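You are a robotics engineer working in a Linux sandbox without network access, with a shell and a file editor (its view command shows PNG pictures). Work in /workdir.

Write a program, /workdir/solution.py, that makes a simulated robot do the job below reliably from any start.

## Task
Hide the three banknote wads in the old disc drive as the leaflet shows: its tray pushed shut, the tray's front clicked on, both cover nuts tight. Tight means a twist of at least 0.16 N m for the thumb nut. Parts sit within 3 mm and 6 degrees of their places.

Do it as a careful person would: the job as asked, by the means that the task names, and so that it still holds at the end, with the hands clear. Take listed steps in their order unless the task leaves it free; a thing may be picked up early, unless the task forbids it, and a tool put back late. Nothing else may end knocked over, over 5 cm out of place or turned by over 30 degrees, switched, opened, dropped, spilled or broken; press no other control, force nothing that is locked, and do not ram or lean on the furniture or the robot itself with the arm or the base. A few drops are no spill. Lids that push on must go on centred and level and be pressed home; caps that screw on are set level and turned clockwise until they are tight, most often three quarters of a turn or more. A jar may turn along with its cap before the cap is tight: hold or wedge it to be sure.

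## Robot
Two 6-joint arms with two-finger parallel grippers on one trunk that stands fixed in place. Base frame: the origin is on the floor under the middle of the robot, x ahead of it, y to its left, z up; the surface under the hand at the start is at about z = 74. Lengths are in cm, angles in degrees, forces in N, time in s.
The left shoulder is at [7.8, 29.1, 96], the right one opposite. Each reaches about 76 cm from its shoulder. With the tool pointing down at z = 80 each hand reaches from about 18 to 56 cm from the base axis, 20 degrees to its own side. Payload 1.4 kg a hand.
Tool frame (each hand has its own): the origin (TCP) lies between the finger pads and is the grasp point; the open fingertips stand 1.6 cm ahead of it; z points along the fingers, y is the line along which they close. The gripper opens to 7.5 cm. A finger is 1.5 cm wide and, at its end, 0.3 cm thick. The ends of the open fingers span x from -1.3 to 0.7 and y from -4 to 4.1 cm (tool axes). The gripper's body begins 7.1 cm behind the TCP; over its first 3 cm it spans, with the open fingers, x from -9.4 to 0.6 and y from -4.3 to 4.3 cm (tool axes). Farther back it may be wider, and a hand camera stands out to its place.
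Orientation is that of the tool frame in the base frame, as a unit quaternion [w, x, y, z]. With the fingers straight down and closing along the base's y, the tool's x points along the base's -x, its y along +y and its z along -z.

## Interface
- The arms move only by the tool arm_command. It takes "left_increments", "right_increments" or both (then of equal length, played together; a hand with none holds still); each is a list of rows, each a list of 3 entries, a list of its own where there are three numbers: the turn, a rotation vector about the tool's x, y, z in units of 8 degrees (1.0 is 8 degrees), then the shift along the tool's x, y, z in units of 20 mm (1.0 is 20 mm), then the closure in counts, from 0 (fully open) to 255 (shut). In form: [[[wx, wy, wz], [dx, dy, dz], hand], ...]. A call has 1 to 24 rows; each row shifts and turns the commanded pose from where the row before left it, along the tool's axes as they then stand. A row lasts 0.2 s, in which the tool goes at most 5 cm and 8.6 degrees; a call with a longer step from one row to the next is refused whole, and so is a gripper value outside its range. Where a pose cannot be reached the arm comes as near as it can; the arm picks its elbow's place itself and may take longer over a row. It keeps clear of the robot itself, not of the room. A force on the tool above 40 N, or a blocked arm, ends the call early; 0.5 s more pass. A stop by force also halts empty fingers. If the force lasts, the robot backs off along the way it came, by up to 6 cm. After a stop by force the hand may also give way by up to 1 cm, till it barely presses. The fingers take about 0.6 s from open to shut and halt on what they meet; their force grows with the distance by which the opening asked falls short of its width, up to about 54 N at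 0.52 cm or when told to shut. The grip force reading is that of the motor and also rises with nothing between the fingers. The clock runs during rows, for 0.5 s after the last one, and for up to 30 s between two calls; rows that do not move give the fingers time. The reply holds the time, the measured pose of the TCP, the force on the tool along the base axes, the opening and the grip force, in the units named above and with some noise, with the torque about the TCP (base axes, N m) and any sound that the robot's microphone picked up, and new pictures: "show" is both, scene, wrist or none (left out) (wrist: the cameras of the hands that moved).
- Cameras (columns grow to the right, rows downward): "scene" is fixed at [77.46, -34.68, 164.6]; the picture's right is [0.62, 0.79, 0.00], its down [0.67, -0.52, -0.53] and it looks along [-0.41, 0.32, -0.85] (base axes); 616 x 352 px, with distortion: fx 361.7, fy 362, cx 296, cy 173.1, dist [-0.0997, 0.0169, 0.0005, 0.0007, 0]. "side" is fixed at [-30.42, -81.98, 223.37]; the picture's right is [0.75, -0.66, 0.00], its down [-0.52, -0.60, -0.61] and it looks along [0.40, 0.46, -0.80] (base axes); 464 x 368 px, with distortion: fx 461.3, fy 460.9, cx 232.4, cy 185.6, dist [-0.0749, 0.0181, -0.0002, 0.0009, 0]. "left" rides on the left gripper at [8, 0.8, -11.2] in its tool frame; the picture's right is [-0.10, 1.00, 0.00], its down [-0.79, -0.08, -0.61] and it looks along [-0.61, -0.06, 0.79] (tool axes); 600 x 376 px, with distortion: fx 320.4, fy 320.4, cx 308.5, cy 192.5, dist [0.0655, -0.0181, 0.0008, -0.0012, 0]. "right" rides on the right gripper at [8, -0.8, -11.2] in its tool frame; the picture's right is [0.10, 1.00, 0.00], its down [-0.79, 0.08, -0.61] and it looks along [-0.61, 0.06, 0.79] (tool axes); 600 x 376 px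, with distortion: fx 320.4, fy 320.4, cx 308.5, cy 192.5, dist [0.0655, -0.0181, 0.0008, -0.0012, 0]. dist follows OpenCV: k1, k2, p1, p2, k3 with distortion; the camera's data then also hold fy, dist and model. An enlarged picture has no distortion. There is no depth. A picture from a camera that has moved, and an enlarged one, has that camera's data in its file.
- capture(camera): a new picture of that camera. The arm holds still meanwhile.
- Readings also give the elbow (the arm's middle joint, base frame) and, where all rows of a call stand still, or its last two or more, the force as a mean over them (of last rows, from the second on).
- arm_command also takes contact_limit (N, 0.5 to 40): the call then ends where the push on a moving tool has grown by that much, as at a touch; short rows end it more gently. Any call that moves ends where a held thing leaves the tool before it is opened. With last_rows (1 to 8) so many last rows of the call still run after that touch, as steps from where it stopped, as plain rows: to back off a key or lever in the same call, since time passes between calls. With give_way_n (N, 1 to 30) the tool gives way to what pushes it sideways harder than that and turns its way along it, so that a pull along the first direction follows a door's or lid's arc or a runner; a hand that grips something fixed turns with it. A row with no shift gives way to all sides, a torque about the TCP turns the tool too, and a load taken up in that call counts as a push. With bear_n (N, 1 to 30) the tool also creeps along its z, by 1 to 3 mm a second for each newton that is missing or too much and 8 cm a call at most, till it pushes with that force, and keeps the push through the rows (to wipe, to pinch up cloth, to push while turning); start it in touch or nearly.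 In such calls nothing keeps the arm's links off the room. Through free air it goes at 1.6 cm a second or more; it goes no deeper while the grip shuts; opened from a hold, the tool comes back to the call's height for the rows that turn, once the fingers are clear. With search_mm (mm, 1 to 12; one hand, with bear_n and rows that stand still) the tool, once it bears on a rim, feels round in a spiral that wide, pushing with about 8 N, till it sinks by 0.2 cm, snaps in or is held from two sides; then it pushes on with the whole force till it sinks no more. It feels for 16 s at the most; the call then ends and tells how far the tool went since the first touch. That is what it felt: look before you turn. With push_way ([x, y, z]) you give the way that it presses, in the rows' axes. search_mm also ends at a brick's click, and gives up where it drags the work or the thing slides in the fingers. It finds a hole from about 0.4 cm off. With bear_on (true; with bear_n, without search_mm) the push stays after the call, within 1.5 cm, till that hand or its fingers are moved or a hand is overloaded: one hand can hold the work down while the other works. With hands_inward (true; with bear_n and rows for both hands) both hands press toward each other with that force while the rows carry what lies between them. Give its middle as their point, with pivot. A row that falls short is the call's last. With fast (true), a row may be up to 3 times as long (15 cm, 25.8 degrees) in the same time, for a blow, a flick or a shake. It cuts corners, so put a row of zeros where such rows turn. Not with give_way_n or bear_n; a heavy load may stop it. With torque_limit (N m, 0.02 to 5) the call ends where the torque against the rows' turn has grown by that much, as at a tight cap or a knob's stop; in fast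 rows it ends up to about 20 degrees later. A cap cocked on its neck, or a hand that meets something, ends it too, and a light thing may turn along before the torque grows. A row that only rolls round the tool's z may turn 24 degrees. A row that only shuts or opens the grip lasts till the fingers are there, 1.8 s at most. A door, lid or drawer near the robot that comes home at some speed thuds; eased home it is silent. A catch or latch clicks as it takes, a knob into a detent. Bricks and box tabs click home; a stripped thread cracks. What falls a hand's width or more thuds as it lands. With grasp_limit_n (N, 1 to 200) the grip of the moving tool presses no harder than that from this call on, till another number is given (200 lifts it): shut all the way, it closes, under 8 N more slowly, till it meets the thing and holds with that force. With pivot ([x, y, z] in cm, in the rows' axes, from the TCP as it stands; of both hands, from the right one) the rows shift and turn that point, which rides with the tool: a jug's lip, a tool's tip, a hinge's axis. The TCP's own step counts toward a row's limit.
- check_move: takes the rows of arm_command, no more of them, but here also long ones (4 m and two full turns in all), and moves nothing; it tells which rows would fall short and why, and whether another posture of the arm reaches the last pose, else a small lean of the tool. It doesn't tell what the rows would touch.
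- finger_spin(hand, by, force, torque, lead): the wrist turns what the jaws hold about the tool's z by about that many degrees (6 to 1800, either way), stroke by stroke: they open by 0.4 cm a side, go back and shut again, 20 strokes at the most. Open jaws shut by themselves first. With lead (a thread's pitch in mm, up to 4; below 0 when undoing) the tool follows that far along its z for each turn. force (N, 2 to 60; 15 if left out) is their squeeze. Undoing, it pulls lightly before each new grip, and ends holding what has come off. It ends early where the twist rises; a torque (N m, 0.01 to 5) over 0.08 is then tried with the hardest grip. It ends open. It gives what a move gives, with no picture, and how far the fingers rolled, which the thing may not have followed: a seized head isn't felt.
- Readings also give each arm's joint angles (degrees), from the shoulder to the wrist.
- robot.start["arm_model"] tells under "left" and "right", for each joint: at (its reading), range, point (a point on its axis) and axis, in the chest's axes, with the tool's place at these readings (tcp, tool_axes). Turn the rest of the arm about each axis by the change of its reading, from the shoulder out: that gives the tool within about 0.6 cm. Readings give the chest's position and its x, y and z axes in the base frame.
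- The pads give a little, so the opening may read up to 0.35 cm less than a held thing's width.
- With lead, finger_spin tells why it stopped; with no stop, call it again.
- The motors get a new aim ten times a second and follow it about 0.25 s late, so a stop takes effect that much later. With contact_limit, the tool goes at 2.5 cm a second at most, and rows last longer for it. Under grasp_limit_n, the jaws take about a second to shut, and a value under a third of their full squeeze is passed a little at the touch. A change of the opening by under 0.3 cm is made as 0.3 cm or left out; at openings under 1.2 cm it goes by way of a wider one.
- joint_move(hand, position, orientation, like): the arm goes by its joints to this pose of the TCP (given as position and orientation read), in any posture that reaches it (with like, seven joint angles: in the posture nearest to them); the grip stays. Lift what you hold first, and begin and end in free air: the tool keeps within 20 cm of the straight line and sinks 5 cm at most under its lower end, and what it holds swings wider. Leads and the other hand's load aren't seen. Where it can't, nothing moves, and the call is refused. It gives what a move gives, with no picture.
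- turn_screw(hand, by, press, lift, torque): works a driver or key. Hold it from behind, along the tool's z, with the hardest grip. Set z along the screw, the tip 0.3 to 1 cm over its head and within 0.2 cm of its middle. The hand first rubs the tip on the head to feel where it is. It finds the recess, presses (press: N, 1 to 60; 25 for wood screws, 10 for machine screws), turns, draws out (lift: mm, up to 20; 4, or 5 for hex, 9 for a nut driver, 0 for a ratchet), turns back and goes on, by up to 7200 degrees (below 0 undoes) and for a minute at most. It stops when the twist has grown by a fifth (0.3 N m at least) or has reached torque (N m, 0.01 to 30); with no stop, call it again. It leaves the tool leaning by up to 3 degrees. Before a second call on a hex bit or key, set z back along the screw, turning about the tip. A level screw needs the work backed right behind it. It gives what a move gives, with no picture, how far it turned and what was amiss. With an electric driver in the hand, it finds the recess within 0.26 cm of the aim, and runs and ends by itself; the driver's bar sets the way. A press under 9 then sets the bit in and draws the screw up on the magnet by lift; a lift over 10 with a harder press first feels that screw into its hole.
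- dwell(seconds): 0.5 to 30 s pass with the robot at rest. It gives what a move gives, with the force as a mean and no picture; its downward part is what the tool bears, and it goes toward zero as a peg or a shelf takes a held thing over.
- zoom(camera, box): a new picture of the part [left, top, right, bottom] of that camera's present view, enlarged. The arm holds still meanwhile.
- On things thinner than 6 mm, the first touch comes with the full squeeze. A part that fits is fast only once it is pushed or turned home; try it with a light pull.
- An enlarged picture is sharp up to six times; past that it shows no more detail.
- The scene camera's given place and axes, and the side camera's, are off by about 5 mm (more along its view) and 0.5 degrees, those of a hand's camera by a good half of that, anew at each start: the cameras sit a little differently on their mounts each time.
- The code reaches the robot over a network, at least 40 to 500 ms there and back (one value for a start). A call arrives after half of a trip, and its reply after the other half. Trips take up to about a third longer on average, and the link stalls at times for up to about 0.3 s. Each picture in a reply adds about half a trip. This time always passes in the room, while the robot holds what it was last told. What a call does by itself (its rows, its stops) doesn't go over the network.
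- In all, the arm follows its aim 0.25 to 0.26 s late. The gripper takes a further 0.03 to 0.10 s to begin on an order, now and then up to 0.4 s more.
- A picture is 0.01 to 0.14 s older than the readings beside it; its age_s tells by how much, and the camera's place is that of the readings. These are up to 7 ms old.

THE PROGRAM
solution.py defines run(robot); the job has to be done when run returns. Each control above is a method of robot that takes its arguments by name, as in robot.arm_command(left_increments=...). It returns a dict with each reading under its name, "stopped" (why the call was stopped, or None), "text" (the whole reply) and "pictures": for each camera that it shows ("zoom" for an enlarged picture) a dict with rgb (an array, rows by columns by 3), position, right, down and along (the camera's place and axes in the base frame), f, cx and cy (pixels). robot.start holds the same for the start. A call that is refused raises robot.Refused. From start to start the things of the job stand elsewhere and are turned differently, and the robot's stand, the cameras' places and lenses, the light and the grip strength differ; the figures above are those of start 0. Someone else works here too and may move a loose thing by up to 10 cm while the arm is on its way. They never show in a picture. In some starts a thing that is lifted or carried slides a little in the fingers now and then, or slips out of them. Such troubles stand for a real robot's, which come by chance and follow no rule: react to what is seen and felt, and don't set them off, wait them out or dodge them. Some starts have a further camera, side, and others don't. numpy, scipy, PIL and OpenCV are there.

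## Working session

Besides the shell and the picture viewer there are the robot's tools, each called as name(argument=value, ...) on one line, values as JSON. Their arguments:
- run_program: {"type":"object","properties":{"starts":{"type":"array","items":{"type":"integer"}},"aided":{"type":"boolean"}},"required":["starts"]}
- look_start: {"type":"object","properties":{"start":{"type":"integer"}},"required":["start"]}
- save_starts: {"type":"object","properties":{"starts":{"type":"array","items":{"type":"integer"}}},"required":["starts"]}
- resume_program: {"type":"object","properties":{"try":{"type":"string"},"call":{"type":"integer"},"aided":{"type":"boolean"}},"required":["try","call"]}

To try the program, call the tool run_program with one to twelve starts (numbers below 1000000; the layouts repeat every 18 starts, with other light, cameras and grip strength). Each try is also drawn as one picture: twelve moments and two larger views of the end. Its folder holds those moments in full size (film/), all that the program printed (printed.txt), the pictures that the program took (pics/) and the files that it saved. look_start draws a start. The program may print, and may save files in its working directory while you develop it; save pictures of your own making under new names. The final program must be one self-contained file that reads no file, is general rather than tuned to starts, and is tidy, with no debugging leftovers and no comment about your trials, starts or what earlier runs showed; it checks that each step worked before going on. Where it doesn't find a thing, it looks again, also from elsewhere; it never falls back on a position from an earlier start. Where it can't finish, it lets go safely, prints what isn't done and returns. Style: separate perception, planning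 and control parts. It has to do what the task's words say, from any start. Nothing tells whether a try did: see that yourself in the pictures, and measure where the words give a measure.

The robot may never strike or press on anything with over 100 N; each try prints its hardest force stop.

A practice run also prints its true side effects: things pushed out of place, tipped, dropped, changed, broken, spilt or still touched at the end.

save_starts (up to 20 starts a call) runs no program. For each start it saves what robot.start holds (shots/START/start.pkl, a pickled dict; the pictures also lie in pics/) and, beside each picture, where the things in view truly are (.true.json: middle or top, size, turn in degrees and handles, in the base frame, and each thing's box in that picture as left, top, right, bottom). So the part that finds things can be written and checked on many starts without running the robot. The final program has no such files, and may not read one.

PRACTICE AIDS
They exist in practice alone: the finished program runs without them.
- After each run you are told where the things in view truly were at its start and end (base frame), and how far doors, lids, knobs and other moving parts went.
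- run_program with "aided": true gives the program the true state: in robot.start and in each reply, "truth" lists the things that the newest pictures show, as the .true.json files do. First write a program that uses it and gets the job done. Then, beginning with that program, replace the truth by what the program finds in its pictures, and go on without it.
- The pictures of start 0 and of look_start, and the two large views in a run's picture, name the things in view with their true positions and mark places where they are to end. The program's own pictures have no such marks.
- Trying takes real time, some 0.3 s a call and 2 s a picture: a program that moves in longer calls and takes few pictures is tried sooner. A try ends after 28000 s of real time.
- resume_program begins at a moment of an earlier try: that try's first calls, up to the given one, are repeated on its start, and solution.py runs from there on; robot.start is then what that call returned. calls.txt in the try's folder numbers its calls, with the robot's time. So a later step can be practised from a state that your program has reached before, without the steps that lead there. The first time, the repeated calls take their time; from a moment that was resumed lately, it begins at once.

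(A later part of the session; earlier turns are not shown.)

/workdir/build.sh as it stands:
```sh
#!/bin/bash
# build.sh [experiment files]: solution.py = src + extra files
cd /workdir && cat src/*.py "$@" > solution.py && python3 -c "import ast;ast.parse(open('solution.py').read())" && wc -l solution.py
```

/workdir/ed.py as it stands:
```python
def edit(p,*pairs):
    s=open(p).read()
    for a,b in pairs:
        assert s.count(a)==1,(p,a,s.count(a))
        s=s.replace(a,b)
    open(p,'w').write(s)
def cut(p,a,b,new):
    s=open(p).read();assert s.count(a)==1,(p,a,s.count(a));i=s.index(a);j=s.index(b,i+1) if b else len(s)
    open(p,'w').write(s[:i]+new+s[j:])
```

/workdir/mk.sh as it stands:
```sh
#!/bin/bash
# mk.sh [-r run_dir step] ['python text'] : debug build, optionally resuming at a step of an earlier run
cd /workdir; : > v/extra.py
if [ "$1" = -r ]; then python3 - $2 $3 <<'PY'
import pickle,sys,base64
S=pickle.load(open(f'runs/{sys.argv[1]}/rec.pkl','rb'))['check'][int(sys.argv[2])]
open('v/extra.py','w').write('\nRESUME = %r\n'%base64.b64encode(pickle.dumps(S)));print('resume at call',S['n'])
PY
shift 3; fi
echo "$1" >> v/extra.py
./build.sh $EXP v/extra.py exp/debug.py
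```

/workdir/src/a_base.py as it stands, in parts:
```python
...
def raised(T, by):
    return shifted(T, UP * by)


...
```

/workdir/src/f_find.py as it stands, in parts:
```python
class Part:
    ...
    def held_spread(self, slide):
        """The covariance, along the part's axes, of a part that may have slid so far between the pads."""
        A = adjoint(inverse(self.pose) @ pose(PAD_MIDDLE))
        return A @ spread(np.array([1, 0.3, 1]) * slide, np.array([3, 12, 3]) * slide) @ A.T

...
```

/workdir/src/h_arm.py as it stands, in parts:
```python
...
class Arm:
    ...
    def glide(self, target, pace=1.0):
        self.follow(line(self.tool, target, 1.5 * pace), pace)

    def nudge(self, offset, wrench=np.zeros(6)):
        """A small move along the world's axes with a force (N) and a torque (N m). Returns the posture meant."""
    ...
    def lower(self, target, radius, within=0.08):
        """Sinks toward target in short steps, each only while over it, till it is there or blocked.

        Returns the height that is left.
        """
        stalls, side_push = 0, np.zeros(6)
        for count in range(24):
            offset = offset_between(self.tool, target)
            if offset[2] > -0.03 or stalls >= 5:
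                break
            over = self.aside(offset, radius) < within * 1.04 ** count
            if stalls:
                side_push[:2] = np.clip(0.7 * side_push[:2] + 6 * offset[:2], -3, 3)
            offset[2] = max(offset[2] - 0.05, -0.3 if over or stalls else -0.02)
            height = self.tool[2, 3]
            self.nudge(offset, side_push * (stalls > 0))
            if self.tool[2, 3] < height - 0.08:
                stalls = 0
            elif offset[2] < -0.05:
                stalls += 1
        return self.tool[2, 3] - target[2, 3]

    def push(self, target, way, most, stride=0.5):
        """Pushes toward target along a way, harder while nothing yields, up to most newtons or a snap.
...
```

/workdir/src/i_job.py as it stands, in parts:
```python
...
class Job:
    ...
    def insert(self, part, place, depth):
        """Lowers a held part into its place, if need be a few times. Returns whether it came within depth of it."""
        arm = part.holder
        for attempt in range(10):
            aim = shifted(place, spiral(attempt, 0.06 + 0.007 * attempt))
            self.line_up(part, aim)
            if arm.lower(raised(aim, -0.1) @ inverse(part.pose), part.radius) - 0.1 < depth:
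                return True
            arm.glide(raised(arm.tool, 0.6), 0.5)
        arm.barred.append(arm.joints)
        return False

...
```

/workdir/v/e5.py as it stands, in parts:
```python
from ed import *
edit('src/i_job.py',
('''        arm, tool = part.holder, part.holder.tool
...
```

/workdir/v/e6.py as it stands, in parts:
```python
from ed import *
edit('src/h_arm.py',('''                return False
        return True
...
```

```bash
cd /workdir && python3 - <<'E'
from ed import *
edit('src/h_arm.py',
("        stalls, side_push = 0, np.zeros(6)\n","        stalls, push = 0, np.zeros(6)\n"),
("""                side_push[:2] = np.clip(0.7 * side_push[:2] + 6 * offset[:2], -3, 3)
""","""                push[:3] = *np.clip(0.7 * push[:2] + 6 * offset[:2], -3, 3), -0.4 * stalls
"""),
("self.nudge(offset, side_push * (stalls > 0))","self.nudge(offset, push * (stalls > 0))"))
edit('src/i_job.py',
("""            arm.glide(raised(arm.tool, 0.6), 0.5)
        arm.barred""","""            arm.glide(raised(arm.tool, 0.6), 0.5)
            part.doubt = part.doubt + part.held_spread(0.15)
        arm.barred"""))
E
python3 --version
awk '$1>=660 && $1<=760' runs/042_start110/log.txt | grep -v "round_up" | cut -c1-200 | head -70; awk '$1>=776 && $1<=802' runs/042_start113/log.txt | cut -c1-200; cat exp/drop.py exp/shove.py
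```

```text
Python 3.13.15
 660          look right 0.52 [-0.03 -0.02 -0.04 -0.07  0.1  -0.05] wad:0.00/5 card:0.12/24 front:0.51/68 nut:0.74/36[-14.03 -19.57 -0.03 y-0.0 t0.0]
 666          settle [-14.03 -20.03 1.98 y90.0 t155.0] 0.09 2.00 -> None (6) [-0.06 -0.02 -0.04  0.07  0.2   0.06]
 667          shut 60 -> None (1) (2.18, 60.0)
 669          look right 0.53 [ 0.01 -0.01 -0.   -0.07 -0.03 -0.01] wad:0.00/9 front:0.48/94 cover:0.66/22 nut*:0.87/25[-14.07 -19.58 2.61 y0.1 t1.6]
 669        pick  -> True (20) 
 669      fetch  -> [5.20 8.70 4.38 y-30.0 t0.0] (20) 
 669      line_up thumb nut [5.20 8.70 4.38 y-30.0 t0.0]
 672        look right 0.62 [-0.14 -0.07 -0.13 -0.13  0.35  0.08] cover:0.82/40 nut:0.37/31 nut*:0.90/25[4.98 8.56 7.37 y-29.9 t0.5]
 673        settle [5.02 8.43 8.52 y59.9 t156.8] 0.15 1.16 3 -> None (1) [ 0.05 -0.03  0.03  0.25 -0.27  0.14]
 674        look right 0.68 [-0.03 -0.07  0.03 -0.05  0.06  0.03] cover:0.83/44 nut:0.60/26 nut*:0.90/25[4.99 8.54 6.18 y-30.1 t1.1]
 675        settle [5.02 8.44 7.56 y59.9 t156.7] 0.15 1.16 3 -> None (1) [ 0.09 -0.01  0.06  0.47 -0.97 -0.17]
 676        look right 0.68 [-0.05  0.02 -0.01 -0.05  0.03  0.06] cover:0.82/42 nut:0.60/15 nut*:0.88/25[5.17 8.61 5.36 y-30.0 t1.1]
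 688  regroup 
 689  screw_on thumb nut
 689    start_thread thumb nut
 689      fetch thumb nut
 689        place_aside thumb nut -> [-13.00 -1.00 0.00 y-120.0 t0.0] (0) 
 689        set_down thumb nut [-13.00 -1.00 0.00 y-120.0 t0.0]
 692          look right 0.71 [-0.11 -0.05 -0.04 -0.14  0.22  0.08] front:0.57/3 cover:0.82/39 nut:0.44/26 nut*:0.88/26[-13.18 -1.28 1.85 y-120.2 t0.6]
 693          settle [-13.25 -0.83 2.74 y-30.1 t157.0] 0.15 1.16 3 -> None (1) [-0.01 -0.04 -0.09 -0.17 -0.03  0.08]
 704          lower [-13.25 -0.83 1.79 y-30.1 t157.0] 0 0.50 -> 0.21 (11) [-0.17  0.05 -0.21  0.19  0.32 -0.  ]
 704          release thumb nut
 705            SHORT ["right hand out of reach, approached as far as the arm can: row 1 (row 1: the arm can't take that pose from this posture; short by 0.0 cm and 3.0 degrees)"]
 707          look right 0.66 [-0.12 -0.01 -0.07 -0.09  0.26  0.1 ] front:0.70/13 cover:0.87/42 nut:0.35/10 nut:0.08/30[-12.85 -1.10 0.04 y-120.0 t0.4]
 707          find (View) thumb nut Scene [-12.82  -1.06] 12 5.50 -> True (0) ('[-13.13 -1.77 0.01 y-0.0 t0.0]', array([ 0.41, -1.42], dtype=float32))
 707        transfer thumb nut -> (<left p25 h30 w2.3> [5.20 8.70 4.38 y-30.0 t0.0] True) (0) 
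 707        pick thumb nut <left p25 h30 w2.3>
 711          look left 0.75 [ 0.02  0.11 -0.04  0.17  0.04  0.18] front:0.88/38 cover:0.90/76 nut:0.43/11 nut:0.75/30[-13.13 -1.67 0.01 y-0.0 t0.0]
 713          look left 0.75 [-0.08 -0.07 -0.04 -0.09  0.15 -0.13] front:0.87/31 cover:0.91/48 nut:0.27/6 nut:0.72/32[-13.12 -1.69 0.02 y-0.0 t0.0]
 715          settle [-13.52 -1.92 3.82 y30.0 t155.0] 0.15 -> None (1) [ 0.06 -0.02 -0.01  0.19 -0.14 -0.12]
 717          look left 0.74 [ 0.01 -0.    0.01  0.04 -0.03 -0.03] front:0.88/22 cover:0.90/26 nut:0.71/34[-13.13 -1.68 0.02 y-0.0 t0.0]
 718          settle [-13.54 -1.92 2.03 y30.0 t155.0] 0.09 2.00 -> None (1) [ 0.09  0.    0.02 -0.12 -0.06  0.07]
 719          shut 60 -> None (1) (2.27, 60.1)
 721          look left 0.75 [-0.01 -0.02 -0.03  0.05 -0.03 -0.07] front:0.86/34 cover:0.92/42 nut*:0.72/24[-13.13 -1.50 2.00 y0.1 t0.4]
 721        pick  -> True (14) 
 721      fetch  -> [5.20 8.70 4.38 y-30.0 t0.0] (32) 
 721      line_up thumb nut [5.20 8.70 4.38 y-30.0 t0.0]
 722        STOPPED stopped in row 5 (left hand): the held thing left the tool; the commanded pose is now the measured one
 722  regroup 
 723  screw_on thumb nut
 723    recover thumb nut
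 723      view_from [[-16.62 -14.05   0.  ] [-16.62  11.95   0.  ] [ -7.95 -14.05   0.  ] [ -7.95  11.95   0.  ]] [-21.94  -1.05  24.14] None
 727        look right 0.75 [ 0.09 -0.04 -0.02 -0.12 -0.19 -0.08] front:0.73/6 cover:0.91/69
 727      view_from  -> View (4) 
 727      find (View) thumb nut Scene (-12.28 -1.05) (14 21) 5.50 -> True (0) ('[-16.68 -2.43 -0.42 y0.0 t2.9]', array([ 0.41, -1.42], dtype=float32))
 727    start_thread thumb nut
 727      fetch thumb nut
 727        transfer thumb nut -> (<left p25 h-90 w2.3> [5.20 8.70 4.38 y90.0 t0.0] True) (0) 
 727        pick thumb nut <left p25 h-90 w2.3>
 732          look left 0.76 [ 0.08  0.13 -0.13  0.27 -0.1   0.16] front:0.75/51 cover:0.94/37 nut:0.72/31[-16.74 -2.36 -0.32 y-0.1 t2.8]
 734          look left 0.78 [-0.12 -0.08 -0.04 -0.07  0.08 -0.17] front:0.80/30 cover:0.92/31 nut:0.71/33[-16.75 -2.34 -0.32 y-0.1 t2.4]
 735          settle [-16.81 -1.82 3.48 y-90.0 t153.3] 0.15 -> None (0) [ 0.11  0.08 -0.24 -0.29  0.73  0.05]
 737          look left 0.79 [ 0.02  0.01 -0.05  0.06 -0.01  0.01] front:0.80/38 cover:0.92/34 nut:0.68/33[-16.78 -2.34 -0.32 y-0.1 t2.2]
 738          settle [-16.82 -1.81 1.67 y-90.0 t153.2] 0.09 2.00 -> None (1) [ 0.07 -0.02  0.1  -0.18  0.06  0.05]
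 739          shut 60 -> None (1) (2.21, 60.0)
 741          look left 0.78 [ 0.03 -0.04  0.01 -0.12 -0.1   0.01] front:0.84/42 cover:0.94/33 nut*:0.67/24[-17.39 -2.59 2.06 y-0.7 t2.7]
 741        pick  -> True (14) 
 741      fetch  -> [5.20 8.70 4.38 y90.0 t0.0] (14) 
 741      line_up thumb nut [5.20 8.70 4.38 y90.0 t0.0]
 742        STOPPED stopped in row 5 (left hand): the held thing left the tool; the commanded pose is now the measured one
 742  regroup 
 743  screw_on thumb nut
 743    recover thumb nut
 743      view_from [[-21.11 -15.7    0.  ] [-21.11  10.3    0.  ] [-12.45 -15.7    0.  ] [-12.45  10.3    0.  ]] [-26.44  -2.7   24.14] None
 747        look right 0.77 [ 0.04 -0.02 -0.01 -0.06 -0.07 -0.05] cover:0.91/43
 747      view_from  -> View (4) 
 747      find (View) thumb nut Scene (-16.78 -2.70) (14 21) 5.50 -> True (0) ('[-17.41 -2.62 -0.00 y-0.0 t0.0]', array([ 0.41, -1.42], dtype=float32))
 747    start_thread thumb nut
 747      fetch thumb nut
 747        transfer thumb nut -> (<left p25 h-90 w2.3> [5.20 8.70 4.38 y90.0 t0.0] True) (0) 
 776        look right 0.66 [-0.03 -0.05 -0.06 -0.13  0.1  -0.03] cover*:0.86/57[-9.66 21.43 0.74 y0.6 t2.7]
 776      pick  -> True (20) 
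 776    fetch  -> [0.00 0.15 2.96 y-0.0 t0.0] (50) 
 776    insert cover [0.00 0.15 2.96 y-0.0 t0.0] 0.33
 776      line_up cover [0.00 0.15 2.96 y-0.0 t0.0]
 778        look right 0.52 [-0.06  0.02 -0.02 -0.07  0.03  0.16] cover*:0.91/65[-6.57 -0.26 6.12 y-0.2 t3.3]
 780        settle [-6.02 -3.06 9.31 y89.9 t142.7] 0.15 12.63 3 -> None (2) [-0.05  0.11  0.    0.11  0.44  0.29]
 781        look right 0.55 [ 0.04  0.01  0.03  0.01 -0.12  0.02] cover*:0.85/53[-5.89 0.06 6.19 y-0.1 t0.6]
 783        settle [-0.02 -3.06 9.11 y89.9 t142.7] 0.15 12.63 3 -> None (2) [-0.12 -0.04  0.04  0.02  0.57 -0.04]
 784        look right 0.77 [ 0.04 -0.01 -0.   -0.03 -0.11 -0.01] cover*:0.91/55[0.31 -0.01 5.74 y-0.6 t2.8]
 786        settle [-0.00 -3.09 7.62 y90.3 t140.5] 0.15 12.63 3 -> None (2) [ 0.11  0.09 -0.09  0.15 -0.09 -0.02]
 787        look right 0.74 [ 0.01 -0.02 -0.01 -0.07 -0.03 -0.03] cover*:0.89/50[-0.05 0.00 4.56 y-0.1 t0.2]
 799  regroup 
 800  seat cover
 800    fetch cover
 800    fetch  -> [0.00 0.15 2.96 y-0.0 t0.0] (0) 
 800    insert cover [0.00 0.15 2.96 y-0.0 t0.0] 0.33
 800      line_up cover [0.00 0.15 2.96 y-0.0 t0.0]
 802        look right 0.58 [-0.02 -0.01 -0.02 -0.06  0.02  0.03] cover*:0.77/43[-6.09 0.11 6.85 y0.0 t0.8]

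# development only: lets go of each part once or twice in mid carry, skips the running down of the nuts, goes on after failures
_rng = {}
_drops = {}
_travel0 = Job.travel
def _truth(job, part):
    for name, kw, r in job.robot.calls[::-1][:1]:
        key = {'thick wad': 'green', 'circuit card': 'card', 'slim wad': 'slim', 'tray front': 'front', 'cover': 'cover', 'thumb nut': 'nut'}[part.name]
        for t in r.get('truth') or []:
            if key in t['name'] and 'centre' in t:
                p = apply(inverse(job.world), t['centre']) if 'O' not in _rng else np.array(t['centre']) - _rng['O']
                _say('TRUTH', t['name'], p, 'yaw', t.get('yaw', 0) + 90, 'tilt', t.get('tilt'))
def _travel1(self, arm, target, alone=True):
    part = self.load(arm)
    if 'r' not in _rng:
        _rng['r'] = np.random.default_rng(int(abs(self.world[0, 3] * 1e4)) + globals().get('SEED', 0))
        for t in self.robot.start.get('truth') or []:
            if t['name'] == 'old disc drive': _rng['O'] = np.r_[t['centre'][:2], 74.8]
    k = self.scene.parts.index(part) if part else None
    if part is None or _drops.get(k, 0) >= DROPS.get(k, 0) or ('FRACS' not in globals() and _rng['r'].random() > 0.75): return _travel0(self, arm, target, alone)
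    _drops[k] = _drops.get(k, 0) + 1
    for other in self.arms:
        if other is not arm and alone: self.park(other)
    self.parked.discard(arm)
    route = self.planner.route(arm, target, part); n = max(1, int(len(route) * (1 - _rng['r'].random() ** 1.3)))
    if 'FRACS' in globals(): n = max(1, int(len(route) * FRACS.pop(0)))
    arm.follow(route[:n]); _say('DROP', part.name, _fmt(arm.tool @ part.pose)); _print(_n(), 'DROP', part.name, _fmt(arm.tool @ part.pose))
    arm.closure = int(255 * (1 - min(WIDEST, part.grasp.width + 1.6) / WIDEST)); arm.follow(route[n:n + 2] or [route[-1]]); arm.send([arm.aim])
    arm.reply['stopped'] = 'the held thing left the tool'
    raise Mishap('test drop')
Job.travel = _travel1
_recover0 = Job.recover
def _recover1(self, part):
    try: _recover0(self, part)
    finally: _truth(self, part)
Job.recover = _recover1
Job.run_down = lambda self, nut: None
_persist0 = Job.persist
def _persist1(self, step):
    try: return _persist0(self, step)
    except Unfinished as e:
        print('FAILED STEP', e)
        if globals().get('HALT'): raise
        self.regroup()
Job.persist = _persist1

_push0 = Arm.push
_shoved = []
def _push1(self, target, way, most, stride=0.5):
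    if way[1] == 1 and not _shoved:
        _shoved.append(1); return _push0(self, shifted(target, (0, 1.0, 0)), way, 16, stride)
    return _push0(self, target, way, most, stride)
Arm.push = _push1
```

```bash
cd /workdir && rm -f v/snap_042* v/s113.pkl && cp -r src old/src_ctx15a && ./mk.sh && df -h /workdir | tail -1
```

```text
2400 solution.py
/dev/vda        252G   15G   67G  18% /
```

run_program(starts=[114,115,116,117,118,119,120,121,122,123,124,125])

```text
start 114: the program ran to its end; ended at 1235 s after 790 calls; force stops 0; side effects: none; picture: runs/043_start114/film.png
truly, at the start (base frame, cm): green banknote wad middle [34.3, 33.5, 75.3], turned 1.0 degrees; green banknote wad middle [34.4, 22.6, 75.3], turned -128.0 degrees; dummy circuit card middle [52.3, -30.5, 76.1], turned -90.0 degrees; slim banknote wad middle [37.3, -30.0, 75.8], turned -90.0 degrees; drive cover middle [50.3, 28.1, 76.1], turned -90.0 degrees; tray front middle [33.0, 3.0, 75.4], turned 130.0 degrees; thumb nut middle [34.0, -12.5, 75.5], turned -166.0 degrees; thumb nut middle [34.3, -16.5, 75.5], turned -90.0 degrees; old drive tray middle [48.3, -12.8, 78.0], slid to 12.5 (shut 0.0, open 12.5); blue parts board middle [44.8, 0.0, 74.8], turned -90.0 degrees; old disc drive middle [48.3, 3.0, 77.3], turned -90.0 degrees; disc drive leaflet middle [73.6, 8.7, 87.3], turned -95.0 degrees
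truly, at the end (base frame, cm): green banknote wad middle [48.4, 5.6, 75.6], turned -91.0 degrees; green banknote wad middle [48.3, -1.4, 75.6], turned -91.0 degrees; dummy circuit card middle [48.4, 2.4, 76.9], turned -90.0 degrees; slim banknote wad middle [48.4, -0.2, 78.1], turned -90.0 degrees; drive cover middle [48.3, 3.1, 79.1], turned -90.0 degrees; tray front middle [48.3, -7.7, 78.3], turned -90.0 degrees; thumb nut middle [43.2, 11.7, 79.9], turned -103.0 degrees; thumb nut middle [53.6, 11.6, 79.9], turned -23.0 degrees
truly, parts that move: old drive tray slides from 0 (shut) to 125 (open) mm: 125 at the start, -0 to 125 on the way, 0 at the end
317 snap
790 end 790 cpu 100 MB 277

start 115: the program ran to its end; ended at 1787 s after 1128 calls; force stops 0; side effects: none; picture: runs/043_start115/film.png
truly, at the start (base frame, cm): green banknote wad middle [30.6, 28.5, 75.3], turned -90.0 degrees; green banknote wad middle [30.6, 19.5, 75.3], turned -90.0 degrees; dummy circuit card middle [47.3, -35.5, 76.1], turned -90.0 degrees; slim banknote wad middle [32.3, -35.0, 75.8], turned -90.0 degrees; drive cover middle [45.3, 23.1, 76.1], turned -90.0 degrees; tray front middle [27.5, -3.4, 75.4], turned -86.0 degrees; thumb nut middle [29.3, -15.5, 75.5], turned -90.0 degrees; thumb nut middle [29.3, -21.5, 75.5], turned -90.0 degrees; old drive tray middle [43.3, -17.8, 78.0], slid to 12.5 (shut 0.0, open 12.5); blue parts board middle [39.8, -5.0, 74.8], turned -90.0 degrees; old disc drive middle [43.3, -2.0, 77.3], turned -90.0 degrees; disc drive leaflet middle [69.1, -12.2, 87.3], turned -96.0 degrees
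truly, at the end (base frame, cm): green banknote wad middle [43.3, 0.8, 75.6], turned -90.0 degrees; green banknote wad middle [43.2, -6.2, 75.6], turned -90.0 degrees; dummy circuit card middle [43.2, -2.4, 76.9], turned -90.0 degrees; slim banknote wad middle [43.2, -4.9, 78.1], turned -90.0 degrees; drive cover middle [43.2, -1.7, 79.1], turned -90.0 degrees; tray front middle [43.2, -12.6, 78.3], turned -90.0 degrees; thumb nut middle [38.0, 6.8, 79.9], turned -110.0 degrees; thumb nut middle [48.4, 6.8, 79.9], turned -140.0 degrees
truly, parts that move: old drive tray slides from 0 (shut) to 125 (open) mm: 125 at the start, -0 to 125 on the way, 0 at the end
378 snap
928 Starting over: the thumb nut has slid in the fingers
1128 end 1128 cpu 112 MB 382

start 116: the program ran to its end; ended at 1350 s after 839 calls; force stops 0; side effects: none; picture: runs/043_start116/film.png
truly, at the start (base frame, cm): green banknote wad middle [36.7, 23.5, 75.3], turned -94.0 degrees; green banknote wad middle [35.6, 14.5, 75.3], turned -90.0 degrees; dummy circuit card middle [52.3, -40.5, 76.1], turned -90.0 degrees; slim banknote wad middle [37.3, -40.0, 75.8], turned -90.0 degrees; drive cover middle [50.3, 18.1, 76.1], turned -90.0 degrees; tray front middle [34.2, -7.0, 75.6], turned 180.0 degrees; thumb nut middle [34.3, -20.5, 75.5], turned -90.0 degrees; thumb nut middle [34.3, -26.5, 75.5], turned -90.0 degrees; old drive tray middle [48.3, -22.8, 78.0], slid to 12.5 (shut 0.0, open 12.5); blue parts board middle [44.8, -10.0, 74.8], turned -90.0 degrees; old disc drive middle [48.3, -7.0, 77.3], turned -90.0 degrees; disc drive leaflet middle [73.4, -10.3, 87.3], turned -95.0 degrees
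truly, at the end (base frame, cm): green banknote wad middle [48.3, -4.4, 75.6], turned -90.0 degrees; green banknote wad middle [48.4, -11.4, 75.6], turned -90.0 degrees; dummy circuit card middle [48.4, -7.6, 76.9], turned -90.0 degrees; slim banknote wad middle [48.4, -10.2, 78.1], turned -90.0 degrees; drive cover middle [48.4, -6.8, 79.1], turned -90.0 degrees; tray front middle [48.4, -17.7, 78.3], turned -90.0 degrees; thumb nut middle [43.2, 1.7, 79.9], turned 132.0 degrees; thumb nut middle [53.6, 1.6, 79.9], turned -141.0 degrees; old drive tray middle [48.4, -10.3, 78.0], slid to 0.0 (shut 0.0, open 12.5)
truly, parts that move: old drive tray slides from 0 (shut) to 125 (open) mm: 125 at the start, -0 to 125 on the way, 0 at the end
314 snap
839 end 839 cpu 102 MB 281

start 117: the program ran to its end; ended at 1440 s after 964 calls; force stops 0; side effects: none; picture: runs/043_start117/film.png
truly, at the start (base frame, cm): green banknote wad middle [35.6, 28.5, 75.3], turned -90.0 degrees; green banknote wad middle [35.6, 19.5, 75.3], turned -90.0 degrees; dummy circuit card middle [52.3, -35.5, 76.1], turned -90.0 degrees; slim banknote wad middle [37.3, -35.0, 75.8], turned -90.0 degrees; drive cover middle [50.3, 23.1, 76.1], turned -90.0 degrees; tray front middle [34.2, -2.0, 75.6], turned -180.0 degrees; thumb nut middle [34.3, -15.5, 75.5], turned -90.0 degrees; thumb nut middle [32.7, -21.1, 75.5], turned -90.0 degrees; old drive tray middle [48.3, -17.8, 78.0], slid to 12.5 (shut 0.0, open 12.5); blue parts board middle [44.8, -5.0, 74.8], turned -90.0 degrees; old disc drive middle [48.3, -2.0, 77.3], turned -90.0 degrees
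truly, at the end (base frame, cm): green banknote wad middle [48.4, 0.6, 75.6], turned -89.0 degrees; green banknote wad middle [48.4, -6.4, 75.6], turned -91.0 degrees; dummy circuit card middle [48.4, -2.5, 76.9], turned -90.0 degrees; slim banknote wad middle [48.4, -5.1, 78.1], turned -90.0 degrees; drive cover middle [48.3, -1.8, 79.1], turned -90.0 degrees; tray front middle [48.3, -12.6, 78.3], turned -90.0 degrees; thumb nut middle [43.2, 6.8, 79.9], turned -63.0 degrees; thumb nut middle [53.6, 6.8, 79.9], turned -133.0 degrees
truly, parts that move: old drive tray slides from 0 (shut) to 125 (open) mm: 125 at the start, -0 to 125 on the way, 0 at the end
338 snap
726 Starting over: the thumb nut has slid in the fingers
964 end 964 cpu 117 MB 377

start 118: the program ran to its end; ended at 1846 s after 1180 calls; force stops 0; side effects: none; picture: runs/043_start118/film.png
truly, at the start (base frame, cm): green banknote wad middle [41.3, 22.7, 75.3], turned 77.0 degrees; green banknote wad middle [40.6, 14.5, 75.3], turned -90.0 degrees; dummy circuit card middle [57.3, -40.5, 76.1], turned -90.0 degrees; slim banknote wad middle [42.3, -40.0, 75.8], turned -90.0 degrees; drive cover middle [55.3, 18.1, 76.1], turned -90.0 degrees; tray front middle [40.6, -8.1, 75.4], turned -25.0 degrees; thumb nut middle [40.5, -22.0, 75.5], turned 178.0 degrees; thumb nut middle [39.3, -26.5, 75.5], turned -90.0 degrees; old drive tray middle [53.3, -22.8, 78.0], slid to 12.5 (shut 0.0, open 12.5); blue parts board middle [49.8, -10.0, 74.8], turned -90.0 degrees; old disc drive middle [53.3, -7.0, 77.3], turned -90.0 degrees
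truly, at the end (base frame, cm): green banknote wad middle [53.4, -4.5, 75.6], turned -90.0 degrees; green banknote wad middle [53.4, -11.5, 75.6], turned -90.0 degrees; dummy circuit card middle [53.4, -7.6, 76.9], turned -90.0 degrees; slim banknote wad middle [53.4, -10.1, 78.1], turned -90.0 degrees; drive cover middle [53.4, -7.0, 79.1], turned -90.0 degrees; tray front middle [53.4, -17.8, 78.3], turned -90.0 degrees; thumb nut middle [48.2, 1.7, 79.9], turned 134.0 degrees; thumb nut middle [58.6, 1.6, 79.9], turned -136.0 degrees
truly, parts that move: old drive tray slides from 0 (shut) to 125 (open) mm: 125 at the start, -0 to 125 on the way, 0 at the end
462 snap
848 Starting over: the hand does not get where it should be
1180 end 1180 cpu 119 MB 310

start 119: the program ran to its end; ended at 1191 s after 742 calls; force stops 0; side effects: none; picture: runs/043_start119/film.png
truly, at the start (base frame, cm): green banknote wad middle [28.7, 17.6, 75.3], turned -47.0 degrees; green banknote wad middle [30.6, 9.5, 75.3], turned -90.0 degrees; dummy circuit card middle [47.3, -45.5, 76.1], turned -90.0 degrees; slim banknote wad middle [32.3, -45.0, 75.8], turned -90.0 degrees; drive cover middle [45.3, 13.1, 76.1], turned -90.0 degrees; tray front middle [29.2, -12.0, 75.6], turned 180.0 degrees; thumb nut middle [29.3, -25.5, 75.5], turned -90.0 degrees; thumb nut middle [29.3, -31.5, 75.5], turned -90.0 degrees; old drive tray middle [43.3, -27.8, 78.0], slid to 12.5 (shut 0.0, open 12.5); blue parts board middle [39.8, -15.0, 74.8], turned -90.0 degrees; old disc drive middle [43.3, -12.0, 77.3], turned -90.0 degrees; disc drive leaflet middle [69.9, -15.3, 87.3], turned -80.0 degrees
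truly, at the end (base frame, cm): green banknote wad middle [43.3, -9.3, 75.6], turned -90.0 degrees; green banknote wad middle [43.3, -16.3, 75.6], turned -90.0 degrees; dummy circuit card middle [43.4, -12.5, 76.9], turned -90.0 degrees; slim banknote wad middle [43.3, -15.0, 78.1], turned -90.0 degrees; drive cover middle [43.3, -11.8, 79.1], turned -90.0 degrees; tray front middle [43.3, -22.7, 78.3], turned -90.0 degrees; thumb nut middle [38.2, -3.2, 79.9], turned -135.0 degrees; thumb nut middle [48.6, -3.3, 79.9], turned -141.0 degrees; old drive tray middle [43.3, -15.3, 78.0], slid to 0.0 (shut 0.0, open 12.5); blue parts board middle [39.8, -15.0, 74.8], turned -90.0 degrees; old disc drive middle [43.3, -12.0, 77.3], turned -90.0 degrees
truly, parts that move: old drive tray slides from 0 (shut) to 125 (open) mm: 125 at the start, -0 to 125 on the way, 0 at the end
290 snap
742 end 742 cpu 96 MB 275

start 120: the program ran to its end; ended at 1422 s after 892 calls; force stops 0; side effects: none; picture: runs/043_start120/film.png
truly, at the start (base frame, cm): green banknote wad middle [28.7, 23.5, 75.3], turned 135.0 degrees; green banknote wad middle [30.6, 14.5, 75.3], turned -90.0 degrees; dummy circuit card middle [47.3, -40.5, 76.1], turned -90.0 degrees; slim banknote wad middle [32.3, -40.0, 75.8], turned -90.0 degrees; drive cover middle [45.3, 18.1, 76.1], turned -90.0 degrees; tray front middle [29.2, -7.0, 75.6], turned -180.0 degrees; thumb nut middle [29.3, -20.5, 75.5], turned -90.0 degrees; thumb nut middle [29.3, -26.5, 75.5], turned -90.0 degrees; old drive tray middle [43.3, -22.8, 78.0], slid to 12.5 (shut 0.0, open 12.5); blue parts board middle [39.8, -10.0, 74.8], turned -90.0 degrees; old disc drive middle [43.3, -7.0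, 77.3], turned -90.0 degrees; disc drive leaflet middle [70.6, -10.8, 87.3], turned -86.0 degrees
truly, at the end (base frame, cm): green banknote wad middle [43.3, -4.3, 75.6], turned -90.0 degrees; green banknote wad middle [43.3, -11.3, 75.6], turned -90.0 degrees; dummy circuit card middle [43.3, -7.6, 76.9], turned -90.0 degrees; slim banknote wad middle [43.4, -10.1, 78.1], turned -91.0 degrees; drive cover middle [43.4, -6.8, 79.1], turned -90.0 degrees; tray front middle [43.3, -17.7, 78.3], turned -90.0 degrees; thumb nut middle [38.2, 1.7, 79.9], turned -50.0 degrees; thumb nut middle [48.6, 1.7, 79.9], turned 41.0 degrees; old drive tray middle [43.3, -10.3, 78.0], slid to 0.0 (shut 0.0, open 12.5); blue parts board middle [39.8, -10.0, 74.8], turned -90.0 degrees
truly, parts that move: old drive tray slides from 0 (shut) to 125 (open) mm: 125 at the start, -0 to 125 on the way, 0 at the end
390 snap
892 end 892 cpu 98 MB 280

start 121: the program ran to its end; ended at 1513 s after 876 calls; force stops 0; side effects: none; picture: runs/043_start121/film.png
truly, at the start (base frame, cm): green banknote wad middle [38.7, 35.1, 75.3], turned 30.0 degrees; green banknote wad middle [38.8, 23.1, 75.3], turned -10.0 degrees; dummy circuit card middle [57.3, -30.5, 76.1], turned -90.0 degrees; slim banknote wad middle [42.3, -30.0, 75.8], turned -90.0 degrees; drive cover middle [55.3, 28.2, 76.1], turned -90.0 degrees; tray front middle [39.1, 3.0, 75.6], turned -180.0 degrees; thumb nut middle [39.3, -10.5, 75.5], turned -90.0 degrees; thumb nut middle [37.8, -18.1, 75.5], turned 55.0 degrees; old disc drive middle [53.3, 3.0, 77.3], turned -90.0 degrees; blue parts board middle [49.8, 0.0, 74.8], turned -90.0 degrees; old drive tray middle [53.3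, -12.8, 78.0], slid to 12.5 (shut 0.0, open 12.5)
truly, at the end (base frame, cm): green banknote wad middle [53.4, 5.6, 75.6], turned -91.0 degrees; green banknote wad middle [53.4, -1.4, 75.6], turned -90.0 degrees; dummy circuit card middle [53.4, 2.3, 76.9], turned -90.0 degrees; slim banknote wad middle [53.4, -0.1, 78.1], turned -90.0 degrees; drive cover middle [53.4, 3.1, 79.1], turned -90.0 degrees; tray front middle [53.3, -7.7, 78.3], turned -90.0 degrees; thumb nut middle [48.2, 11.7, 79.9], turned 103.0 degrees; thumb nut middle [58.6, 11.7, 79.9], turned 86.0 degrees
truly, parts that move: old drive tray slides from 0 (shut) to 125 (open) mm: 125 at the start, -0 to 125 on the way, 0 at the end
372 snap
876 end 876 cpu 95 MB 282

start 122: the program ran to its end; ended at 2692 s after 1450 calls; force stops 0; side effects: none; picture: runs/043_start122/film.png
truly, at the start (base frame, cm): green banknote wad middle [40.6, 33.5, 75.3], turned -90.0 degrees; green banknote wad middle [41.8, 22.5, 75.3], turned 52.0 degrees; dummy circuit card middle [57.3, -30.5, 76.1], turned -90.0 degrees; slim banknote wad middle [42.3, -30.0, 75.8], turned -90.0 degrees; drive cover middle [55.3, 28.1, 76.1], turned -90.0 degrees; tray front middle [39.8, 4.9, 75.4], turned -7.0 degrees; thumb nut middle [39.3, -10.5, 75.5], turned -90.0 degrees; thumb nut middle [40.4, -18.3, 75.5], turned -76.0 degrees; old disc drive middle [53.3, 3.0, 77.3], turned -90.0 degrees; blue parts board middle [49.8, 0.0, 74.8], turned -90.0 degrees; old drive tray middle [53.3, -12.8, 78.0], slid to 12.5 (shut 0.0, open 12.5)
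truly, at the end (base frame, cm): green banknote wad middle [53.4, 5.4, 75.6], turned -90.0 degrees; green banknote wad middle [53.5, -1.5, 75.6], turned -90.0 degrees; dummy circuit card middle [53.4, 2.3, 76.9], turned -90.0 degrees; slim banknote wad middle [53.3, -0.2, 78.1], turned -90.0 degrees; drive cover middle [53.4, 3.1, 79.1], turned -90.0 degrees; tray front middle [53.4, -7.8, 78.3], turned -90.0 degrees; thumb nut middle [58.6, 11.6, 79.9], turned 86.0 degrees; thumb nut middle [48.2, 11.6, 79.9], turned -70.0 degrees
truly, parts that move: old drive tray slides from 0 (shut) to 125 (open) mm: 125 at the start, -0 to 125 on the way, 0 at the end
214 Starting over: the drive is not seen where it should be
215 thud
215 Starting over: stopped in row 4 (right hand): the held thing left the tool; the commanded pose is now the measured one
407 snap
1450 end 1450 cpu 128 MB 418

start 123: the program ran to its end; ended at 1264 s after 798 calls; force stops 0; side effects: none; picture: runs/043_start123/film.png
truly, at the start (base frame, cm): green banknote wad middle [34.1, 35.3, 75.3], turned 147.0 degrees; green banknote wad middle [33.6, 23.7, 75.3], turned 17.0 degrees; dummy circuit card middle [52.3, -30.5, 76.1], turned -90.0 degrees; slim banknote wad middle [37.3, -30.0, 75.8], turned -90.0 degrees; drive cover middle [50.3, 28.1, 76.1], turned -90.0 degrees; tray front middle [34.2, 3.0, 75.6], turned 180.0 degrees; thumb nut middle [33.9, -11.6, 75.5], turned 93.0 degrees; thumb nut middle [34.3, -16.5, 75.5], turned -90.0 degrees; old drive tray middle [48.3, -12.8, 78.0], slid to 12.5 (shut 0.0, open 12.5); blue parts board middle [44.8, 0.0, 74.8], turned -90.0 degrees; old disc drive middle [48.3, 3.0, 77.3], turned -90.0 degrees
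truly, at the end (base frame, cm): green banknote wad middle [48.3, 5.6, 75.6], turned -90.0 degrees; green banknote wad middle [48.4, -1.4, 75.6], turned -90.0 degrees; dummy circuit card middle [48.4, 2.4, 76.9], turned -90.0 degrees; slim banknote wad middle [48.3, -0.1, 78.1], turned -90.0 degrees; drive cover middle [48.3, 3.2, 79.1], turned -90.0 degrees; tray front middle [48.3, -7.7, 78.3], turned -90.0 degrees; thumb nut middle [43.2, 11.8, 79.9], turned 76.0 degrees; thumb nut middle [53.6, 11.7, 79.9], turned -109.0 degrees
truly, parts that move: old drive tray slides from 0 (shut) to 125 (open) mm: 125 at the start, -0 to 125 on the way, 0 at the end
230 Starting over: the tray front has slid in the fingers
308 snap
547 Starting over: the drive is not seen where it should be
798 end 798 cpu 106 MB 340

start 124: the program ran to its end; ended at 786 s after 666 calls; force stops 0; side effects: none; picture: runs/043_start124/film.png
truly, at the start (base frame, cm): green banknote wad middle [40.6, 28.5, 75.3], turned -90.0 degrees; green banknote wad middle [40.6, 19.5, 75.3], turned -90.0 degrees; dummy circuit card middle [57.3, -35.5, 76.1], turned -90.0 degrees; slim banknote wad middle [42.3, -35.0, 75.8], turned -90.0 degrees; drive cover middle [55.3, 23.2, 76.1], turned -90.0 degrees; tray front middle [39.2, -2.0, 75.6], turned -180.0 degrees; thumb nut middle [39.3, -15.5, 75.5], turned -90.0 degrees; thumb nut middle [39.4, -20.4, 75.5], turned -93.0 degrees; blue parts board middle [49.8, -5.0, 74.8], turned -90.0 degrees; old drive tray middle [53.3, -17.8, 78.0], slid to 12.5 (shut 0.0, open 12.5); old disc drive middle [53.3, -2.0, 77.3], turned -90.0 degrees
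truly, at the end (base frame, cm): green banknote wad middle [53.2, 0.5, 75.6], turned -90.0 degrees; green banknote wad middle [53.3, -6.3, 75.6], turned -90.0 degrees; dummy circuit card middle [53.3, -2.6, 76.9], turned -90.0 degrees; slim banknote wad middle [53.2, -5.1, 78.1], turned -90.0 degrees; drive cover middle [53.3, -1.9, 79.1], turned -90.0 degrees; tray front middle [53.3, -12.7, 78.3], turned -90.0 degrees; thumb nut middle [39.3, -15.5, 75.5], turned -90.0 degrees; thumb nut middle [39.4, -20.4, 75.5], turned -93.0 degrees
truly, parts that move: old drive tray slides from 0 (shut) to 125 (open) mm: 125 at the start, -0 to 125 on the way, 0 at the end
346 snap
665 Stopped: the cover does not sit in its place. Not done: cover on; first nut tight; second nut tight
666 end 666 cpu 103 MB 261

start 125: the program ran to its end; ended at 1858 s after 1170 calls; force stops 0; side effects: none; picture: runs/043_start125/film.png
truly, at the start (base frame, cm): green banknote wad middle [40.6, 23.5, 75.3], turned -90.0 degrees; green banknote wad middle [40.6, 14.5, 75.3], turned -90.0 degrees; dummy circuit card middle [57.3, -40.5, 76.1], turned -90.0 degrees; slim banknote wad middle [42.3, -40.0, 75.8], turned -90.0 degrees; drive cover middle [55.3, 18.1, 76.1], turned -90.0 degrees; tray front middle [39.2, -7.0, 75.6], turned 180.0 degrees; thumb nut middle [39.3, -20.5, 75.5], turned -90.0 degrees; thumb nut middle [37.8, -25.6, 75.5], turned -67.0 degrees; old drive tray middle [53.3, -22.8, 78.0], slid to 12.5 (shut 0.0, open 12.5); blue parts board middle [49.8, -10.0, 74.8], turned -90.0 degrees; old disc drive middle [53.3, -7.0, 77.3], turned -90.0 degrees
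truly, at the end (base frame, cm): green banknote wad middle [53.5, -4.2, 75.6], turned -90.0 degrees; green banknote wad middle [53.4, -11.2, 75.6], turned -91.0 degrees; dummy circuit card middle [53.4, -7.4, 76.9], turned -90.0 degrees; slim banknote wad middle [53.5, -10.0, 78.1], turned -90.0 degrees; drive cover middle [53.4, -6.6, 79.1], turned -90.0 degrees; tray front middle [53.4, -17.5, 78.3], turned -90.0 degrees; thumb nut middle [48.2, 1.9, 79.9], turned -140.0 degrees; thumb nut middle [58.6, 1.8, 79.9], turned -54.0 degrees
truly, parts that move: old drive tray slides from 0 (shut) to 125 (open) mm: 125 at the start, -0 to 125 on the way, 0 at the end
376 snap
491 Starting over: the thumb nut has slid in the fingers
559 Starting over: the thumb nut has slid in the fingers
623 Starting over: the thumb nut has slid in the fingers
1170 end 1170 cpu 133 MB 393
```

```bash
cd /workdir && awk '$1>=346' runs/043_start124/log.txt | grep -v "round_up\|settle" | cut -c1-220 | head -110
```

```text
===== 0 finding the parts call 1 cpu 5
===== 1 first thick wad into its pocket call 5 cpu 72
===== 2 second thick wad into its pocket call 64 cpu 77
===== 3 circuit card onto its posts call 101 cpu 78
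===== 4 tray pushed shut call 164 cpu 81
===== 5 slim wad into the tray call 205 cpu 82
===== 6 tray front clicked on call 244 cpu 83
 346        SOUND snap
 346      push [-0.28 -10.66 4.80 y-0.0 t165.0] [-0. -0. -1.] 33 0.20 -> 0.67 (16) [ 0.15  0.13 -0.67  0.25 -0.95 -0.07]
 349      trace right tray front
 350        look right 0.76 [-0.   -0.03 -0.02  0.02  0.04 -0.09] card:0.61/11 wad:0.78/98 front:0.91/44[-0.05 -10.68 3.57 y-89.9 t0.1] cover:0.34/1
===== 7 cover on call 350 cpu 90
 350  seat cover
 350    fetch cover
 350      transfer cover -> (<left p-20 h90 w1.82> [0.00 0.15 2.96 y-0.0 t0.0] True) (0) 
 350      pick cover <left p-20 h90 w1.82>
 353        look left 0.89 [ 0.06 -0.06  0.21 -0.3  -0.27 -0.01] cover:0.95/88[2.00 25.13 -0.04 y-0.1 t0.1]
 355        look left 0.83 [ 0.04  0.07  0.05 -0.02 -0.14  0.06] cover:0.84/98[1.99 25.11 -0.05 y-0.2 t0.1]
 358        look left 0.79 [ 0.02  0.    0.03 -0.01 -0.06  0.01] cover:0.80/82[1.97 25.10 -0.06 y-0.2 t0.1]
 362        shut 50 -> None (1) (1.96, 46.6)
 364        look left 0.79 [-0.01 -0.01 -0.01 -0.01  0.01 -0.  ] cover*:0.82/71[1.64 25.43 1.40 y-0.2 t1.5]
 364      pick  -> True (14) 
 364    fetch  -> [0.00 0.15 2.96 y-0.0 t0.0] (14) 
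 364    insert cover [0.00 0.15 2.96 y-0.0 t0.0] 0.33
 364      line_up cover [0.00 0.15 2.96 y-0.0 t0.0]
 366        look left 0.80 [-0.07  0.09 -0.13  0.36  0.13  0.02] card:0.64/6 cover*:0.77/68[-6.64 0.65 6.23 y-0.1 t2.3]
 369        look left 0.83 [-0.12 -0.04 -0.1   0.17  0.26 -0.05] card:0.71/5 cover*:0.80/64[-5.93 0.34 6.11 y0.1 t0.4]
 372        look left 0.77 [ 0.01  0.02 -0.02  0.08  0.03  0.1 ] cover*:0.75/50[0.11 0.22 6.13 y0.1 t0.4]
 375        look left 0.80 [-0.03  0.01 -0.05  0.05  0.09  0.01] cover*:0.83/71[0.10 0.26 4.48 y0.2 t0.3]
 386        look left 0.79 [ 0.03 -0.    0.04 -0.02 -0.07  0.02] cover*:0.83/71[0.07 0.14 4.30 y-0.1 t0.2]
 394        look left 0.79 [-0.01  0.01 -0.01  0.02  0.04  0.01] cover*:0.83/71[0.10 0.26 4.53 y0.1 t0.2]
 408      lower [-0.03 3.09 5.95 y90.0 t160.0] 12.63 -> -0.03 (8) [-0.02 -0.04  0.03 -0.28 -0.73  0.26]
 408    insert  -> True (44) 
 408    release cover
 410    trace left cover
 411      look left 0.72 [-0.19 -0.01 -0.04  0.08  0.23 -0.18] cover:0.96/78[-0.21 0.14 2.80 y-0.4 t0.8]
 411    fetch cover
 411      transfer cover -> (<right p30 h90 w1.82> [0.00 0.15 2.96 y-0.0 t0.0] True) (0) 
 411      pick cover <right p30 h90 w1.82>
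 415        look right 0.69 [-0.18 -0.03 -0.18 -0.18  0.39  0.01] cover:0.87/103[-0.22 0.17 2.76 y-0.2 t0.8]
 417        look right 0.58 [-0.11  0.04 -0.06 -0.01  0.16  0.04] cover:0.84/89[-0.16 0.18 2.72 y-0.1 t0.7]
 421        look right 0.60 [ 0.04 -0.03 -0.01 -0.03 -0.12 -0.  ] cover:0.85/89[-0.17 0.23 2.70 y-0.1 t0.8]
 425        shut 50 -> None (1) (1.96, 45.3)
 427        look right 0.82 [ 0.06 -0.01 -0.01 -0.04 -0.16 -0.04] cover*:0.86/61[-0.46 -0.01 4.24 y0.2 t1.4]
 427      pick  -> True (16) 
 427    fetch  -> [0.00 0.15 2.96 y-0.0 t0.0] (16) 
 427    insert cover [0.00 0.15 2.96 y-0.0 t0.0] 0.33
 427      line_up cover [0.00 0.15 2.96 y-0.0 t0.0]
 428        look right 0.82 [ 0.02 -0.    0.   -0.   -0.06 -0.03] cover*:0.87/61[-0.55 -0.02 4.24 y0.1 t1.6]
 434        look right 0.81 [ 0.02  0.    0.02  0.02 -0.04 -0.03] cover*:0.85/60[-0.10 0.11 4.17 y0.1 t0.5]
 445        look right 0.81 [ 0.02  0.    0.01  0.01 -0.06 -0.01] cover*:0.84/60[-0.03 0.08 4.30 y-0.1 t0.2]
 456        look right 0.80 [-0.01 -0.01 -0.   -0.03  0.04 -0.02] cover*:0.85/59[0.20 0.14 4.60 y0.0 t0.4]
 472      lower [-0.00 -0.41 5.99 y89.7 t149.9] 12.63 -> 0.00 (10) [ 0.07 -0.04 -0.    0.11 -0.61 -0.1 ]
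 472    insert  -> True (45) 
 472    release cover
 474    trace right cover
 475      look right 0.62 [-0.13  0.03 -0.11  0.03  0.31  0.02] cover:0.84/103[-0.16 0.12 2.66 y-0.2 t0.8]
 475    fetch cover
 475      transfer cover -> (<right p35 h90 w1.82> [0.00 0.15 2.96 y-0.0 t0.0] True) (0) 
 475      pick cover <right p35 h90 w1.82>
 478        look right 0.51 [ 0.02 -0.05 -0.06 -0.01  0.04 -0.06] cover:0.84/73[-0.18 0.12 2.66 y-0.1 t0.8]
 480        look right 0.48 [ 0.04 -0.12 -0.04 -0.2  -0.04 -0.1 ] cover:0.85/83[-0.17 0.15 2.64 y0.0 t0.7]
 485        look right 0.45 [-0.01  0.01  0.03  0.02 -0.01  0.06] cover:0.79/74[-0.15 0.15 2.64 y-0.1 t0.7]
 489        shut 50 -> None (1) (1.96, 46.6)
 491        look right 0.79 [ 0.03  0.    0.    0.01 -0.07 -0.01] cover*:0.87/61[-0.14 -0.16 4.02 y-0.2 t0.8]
 491      pick  -> True (16) 
 491    fetch  -> [0.00 0.15 2.96 y-0.0 t0.0] (16) 
 491    insert cover [0.00 0.15 2.96 y-0.0 t0.0] 0.33
 491      line_up cover [0.00 0.15 2.96 y-0.0 t0.0]
 492        look right 0.80 [ 0.    0.    0.01  0.   -0.01  0.  ] cover*:0.88/61[-0.09 -0.18 4.08 y-0.3 t0.6]
 496        look right 0.80 [ 0.01 -0.    0.01 -0.01 -0.02 -0.02] cover*:0.87/61[-0.26 -0.02 4.22 y-0.1 t0.7]
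 505        look right 0.79 [ 0.01 -0.01 -0.01 -0.05 -0.04 -0.03] cover*:0.89/60[0.15 0.13 4.55 y0.1 t0.4]
 515        look right 0.80 [ 0.   -0.    0.   -0.01 -0.01 -0.01] cover*:0.90/60[0.02 0.13 4.51 y0.0 t0.2]
 531      lower [-0.00 -0.11 5.84 y90.1 t145.0] 12.63 -> -0.00 (16) [ 0.04  0.02  0.    0.3  -0.74 -0.04]
 531    insert  -> True (40) 
 531    release cover
 533    trace right cover
 534      look right 0.60 [-0.1   0.   -0.08  0.02  0.26  0.01] cover:0.86/86[-0.16 0.10 2.72 y-0.1 t0.4]
 534    fetch cover
 534      transfer cover -> (<right p30 h90 w1.82> [0.00 0.15 2.96 y-0.0 t0.0] True) (0) 
 534      pick cover <right p30 h90 w1.82>
 537        look right 0.49 [-0.06 -0.08 -0.14 -0.12  0.25 -0.07] cover:0.82/81[-0.17 0.12 2.70 y-0.1 t0.5]
 539        look right 0.49 [ 0.02 -0.03 -0.   -0.01 -0.04 -0.01] cover:0.86/80[-0.14 0.13 2.69 y-0.0 t0.5]
 543        look right 0.45 [-0.02 -0.    0.01 -0.04  0.01  0.04] cover:0.86/75[-0.12 0.13 2.69 y0.0 t0.4]
 547        shut 50 -> None (1) (1.93, 45.6)
 549        look right 0.81 [ 0.01  0.02  0.03  0.07 -0.01  0.  ] cover*:0.86/64[-0.45 -0.21 4.22 y-0.1 t1.8]
 549      pick  -> True (15) 
 549    fetch  -> [0.00 0.15 2.96 y-0.0 t0.0] (15) 
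 549    insert cover [0.00 0.15 2.96 y-0.0 t0.0] 0.33
 549      line_up cover [0.00 0.15 2.96 y-0.0 t0.0]
 550        look right 0.81 [ 0.01 -0.   -0.   -0.01 -0.03 -0.01] cover*:0.86/64[-0.45 -0.22 4.24 y-0.0 t1.9]
 554        look right 0.82 [ 0.03 -0.01 -0.01 -0.04 -0.06 -0.03] cover*:0.84/64[-0.23 0.00 4.15 y0.0 t0.9]
 563        look right 0.82 [ 0.02 -0.    0.   -0.   -0.06 -0.01] cover*:0.86/63[-0.15 0.12 4.29 y0.0 t0.5]
 569        look right 0.80 [-0.01 -0.01 -0.01 -0.03  0.02 -0.02] cover*:0.85/63[-0.01 0.00 4.57 y0.0 t0.5]
 588      lower [-0.02 -0.36 6.30 y89.9 t149.8] 12.63 -> -0.08 (9) [ 0.09  0.09  0.08  0.38 -0.71 -0.02]
 588    insert  -> True (39) 
 588    release cover
 590    trace right cover
 591      look right 0.58 [-0.09 -0.02 -0.06 -0.02  0.23  0.02] cover:0.90/104[-0.22 -0.00 2.67 y-0.2 t0.5]
 591    fetch cover
 591      transfer cover -> (<right p30 h90 w1.82> [0.00 0.15 2.96 y-0.0 t0.0] True) (0) 
 591      pick cover <right p30 h90 w1.82>
 594        look right 0.60 [-0.01  0.03 -0.    0.09  0.    0.08] cover:0.88/98[-0.24 -0.04 2.67 y-0.2 t0.6]
 596        look right 0.56 [ 0.01 -0.08 -0.04 -0.1   0.01 -0.02] cover:0.85/99[-0.21 0.01 2.67 y-0.1 t0.5]
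 600        look right 0.58 [-0.01 -0.03 -0.03 -0.    0.07 -0.  ] cover:0.85/100[-0.22 0.02 2.68 y-0.1 t0.5]
 605        shut 50 -> None (1) (1.96, 45.9)
 607        look right 0.81 [ 0.02  0.01  0.01  0.03 -0.04 -0.01] cover*:0.83/62[-0.61 -0.15 4.42 y-0.3 t1.8]
 607      pick  -> True (16) 
 607    fetch  -> [0.00 0.15 2.96 y-0.0 t0.0] (16) 
 607    insert cover [0.00 0.15 2.96 y-0.0 t0.0] 0.33
```

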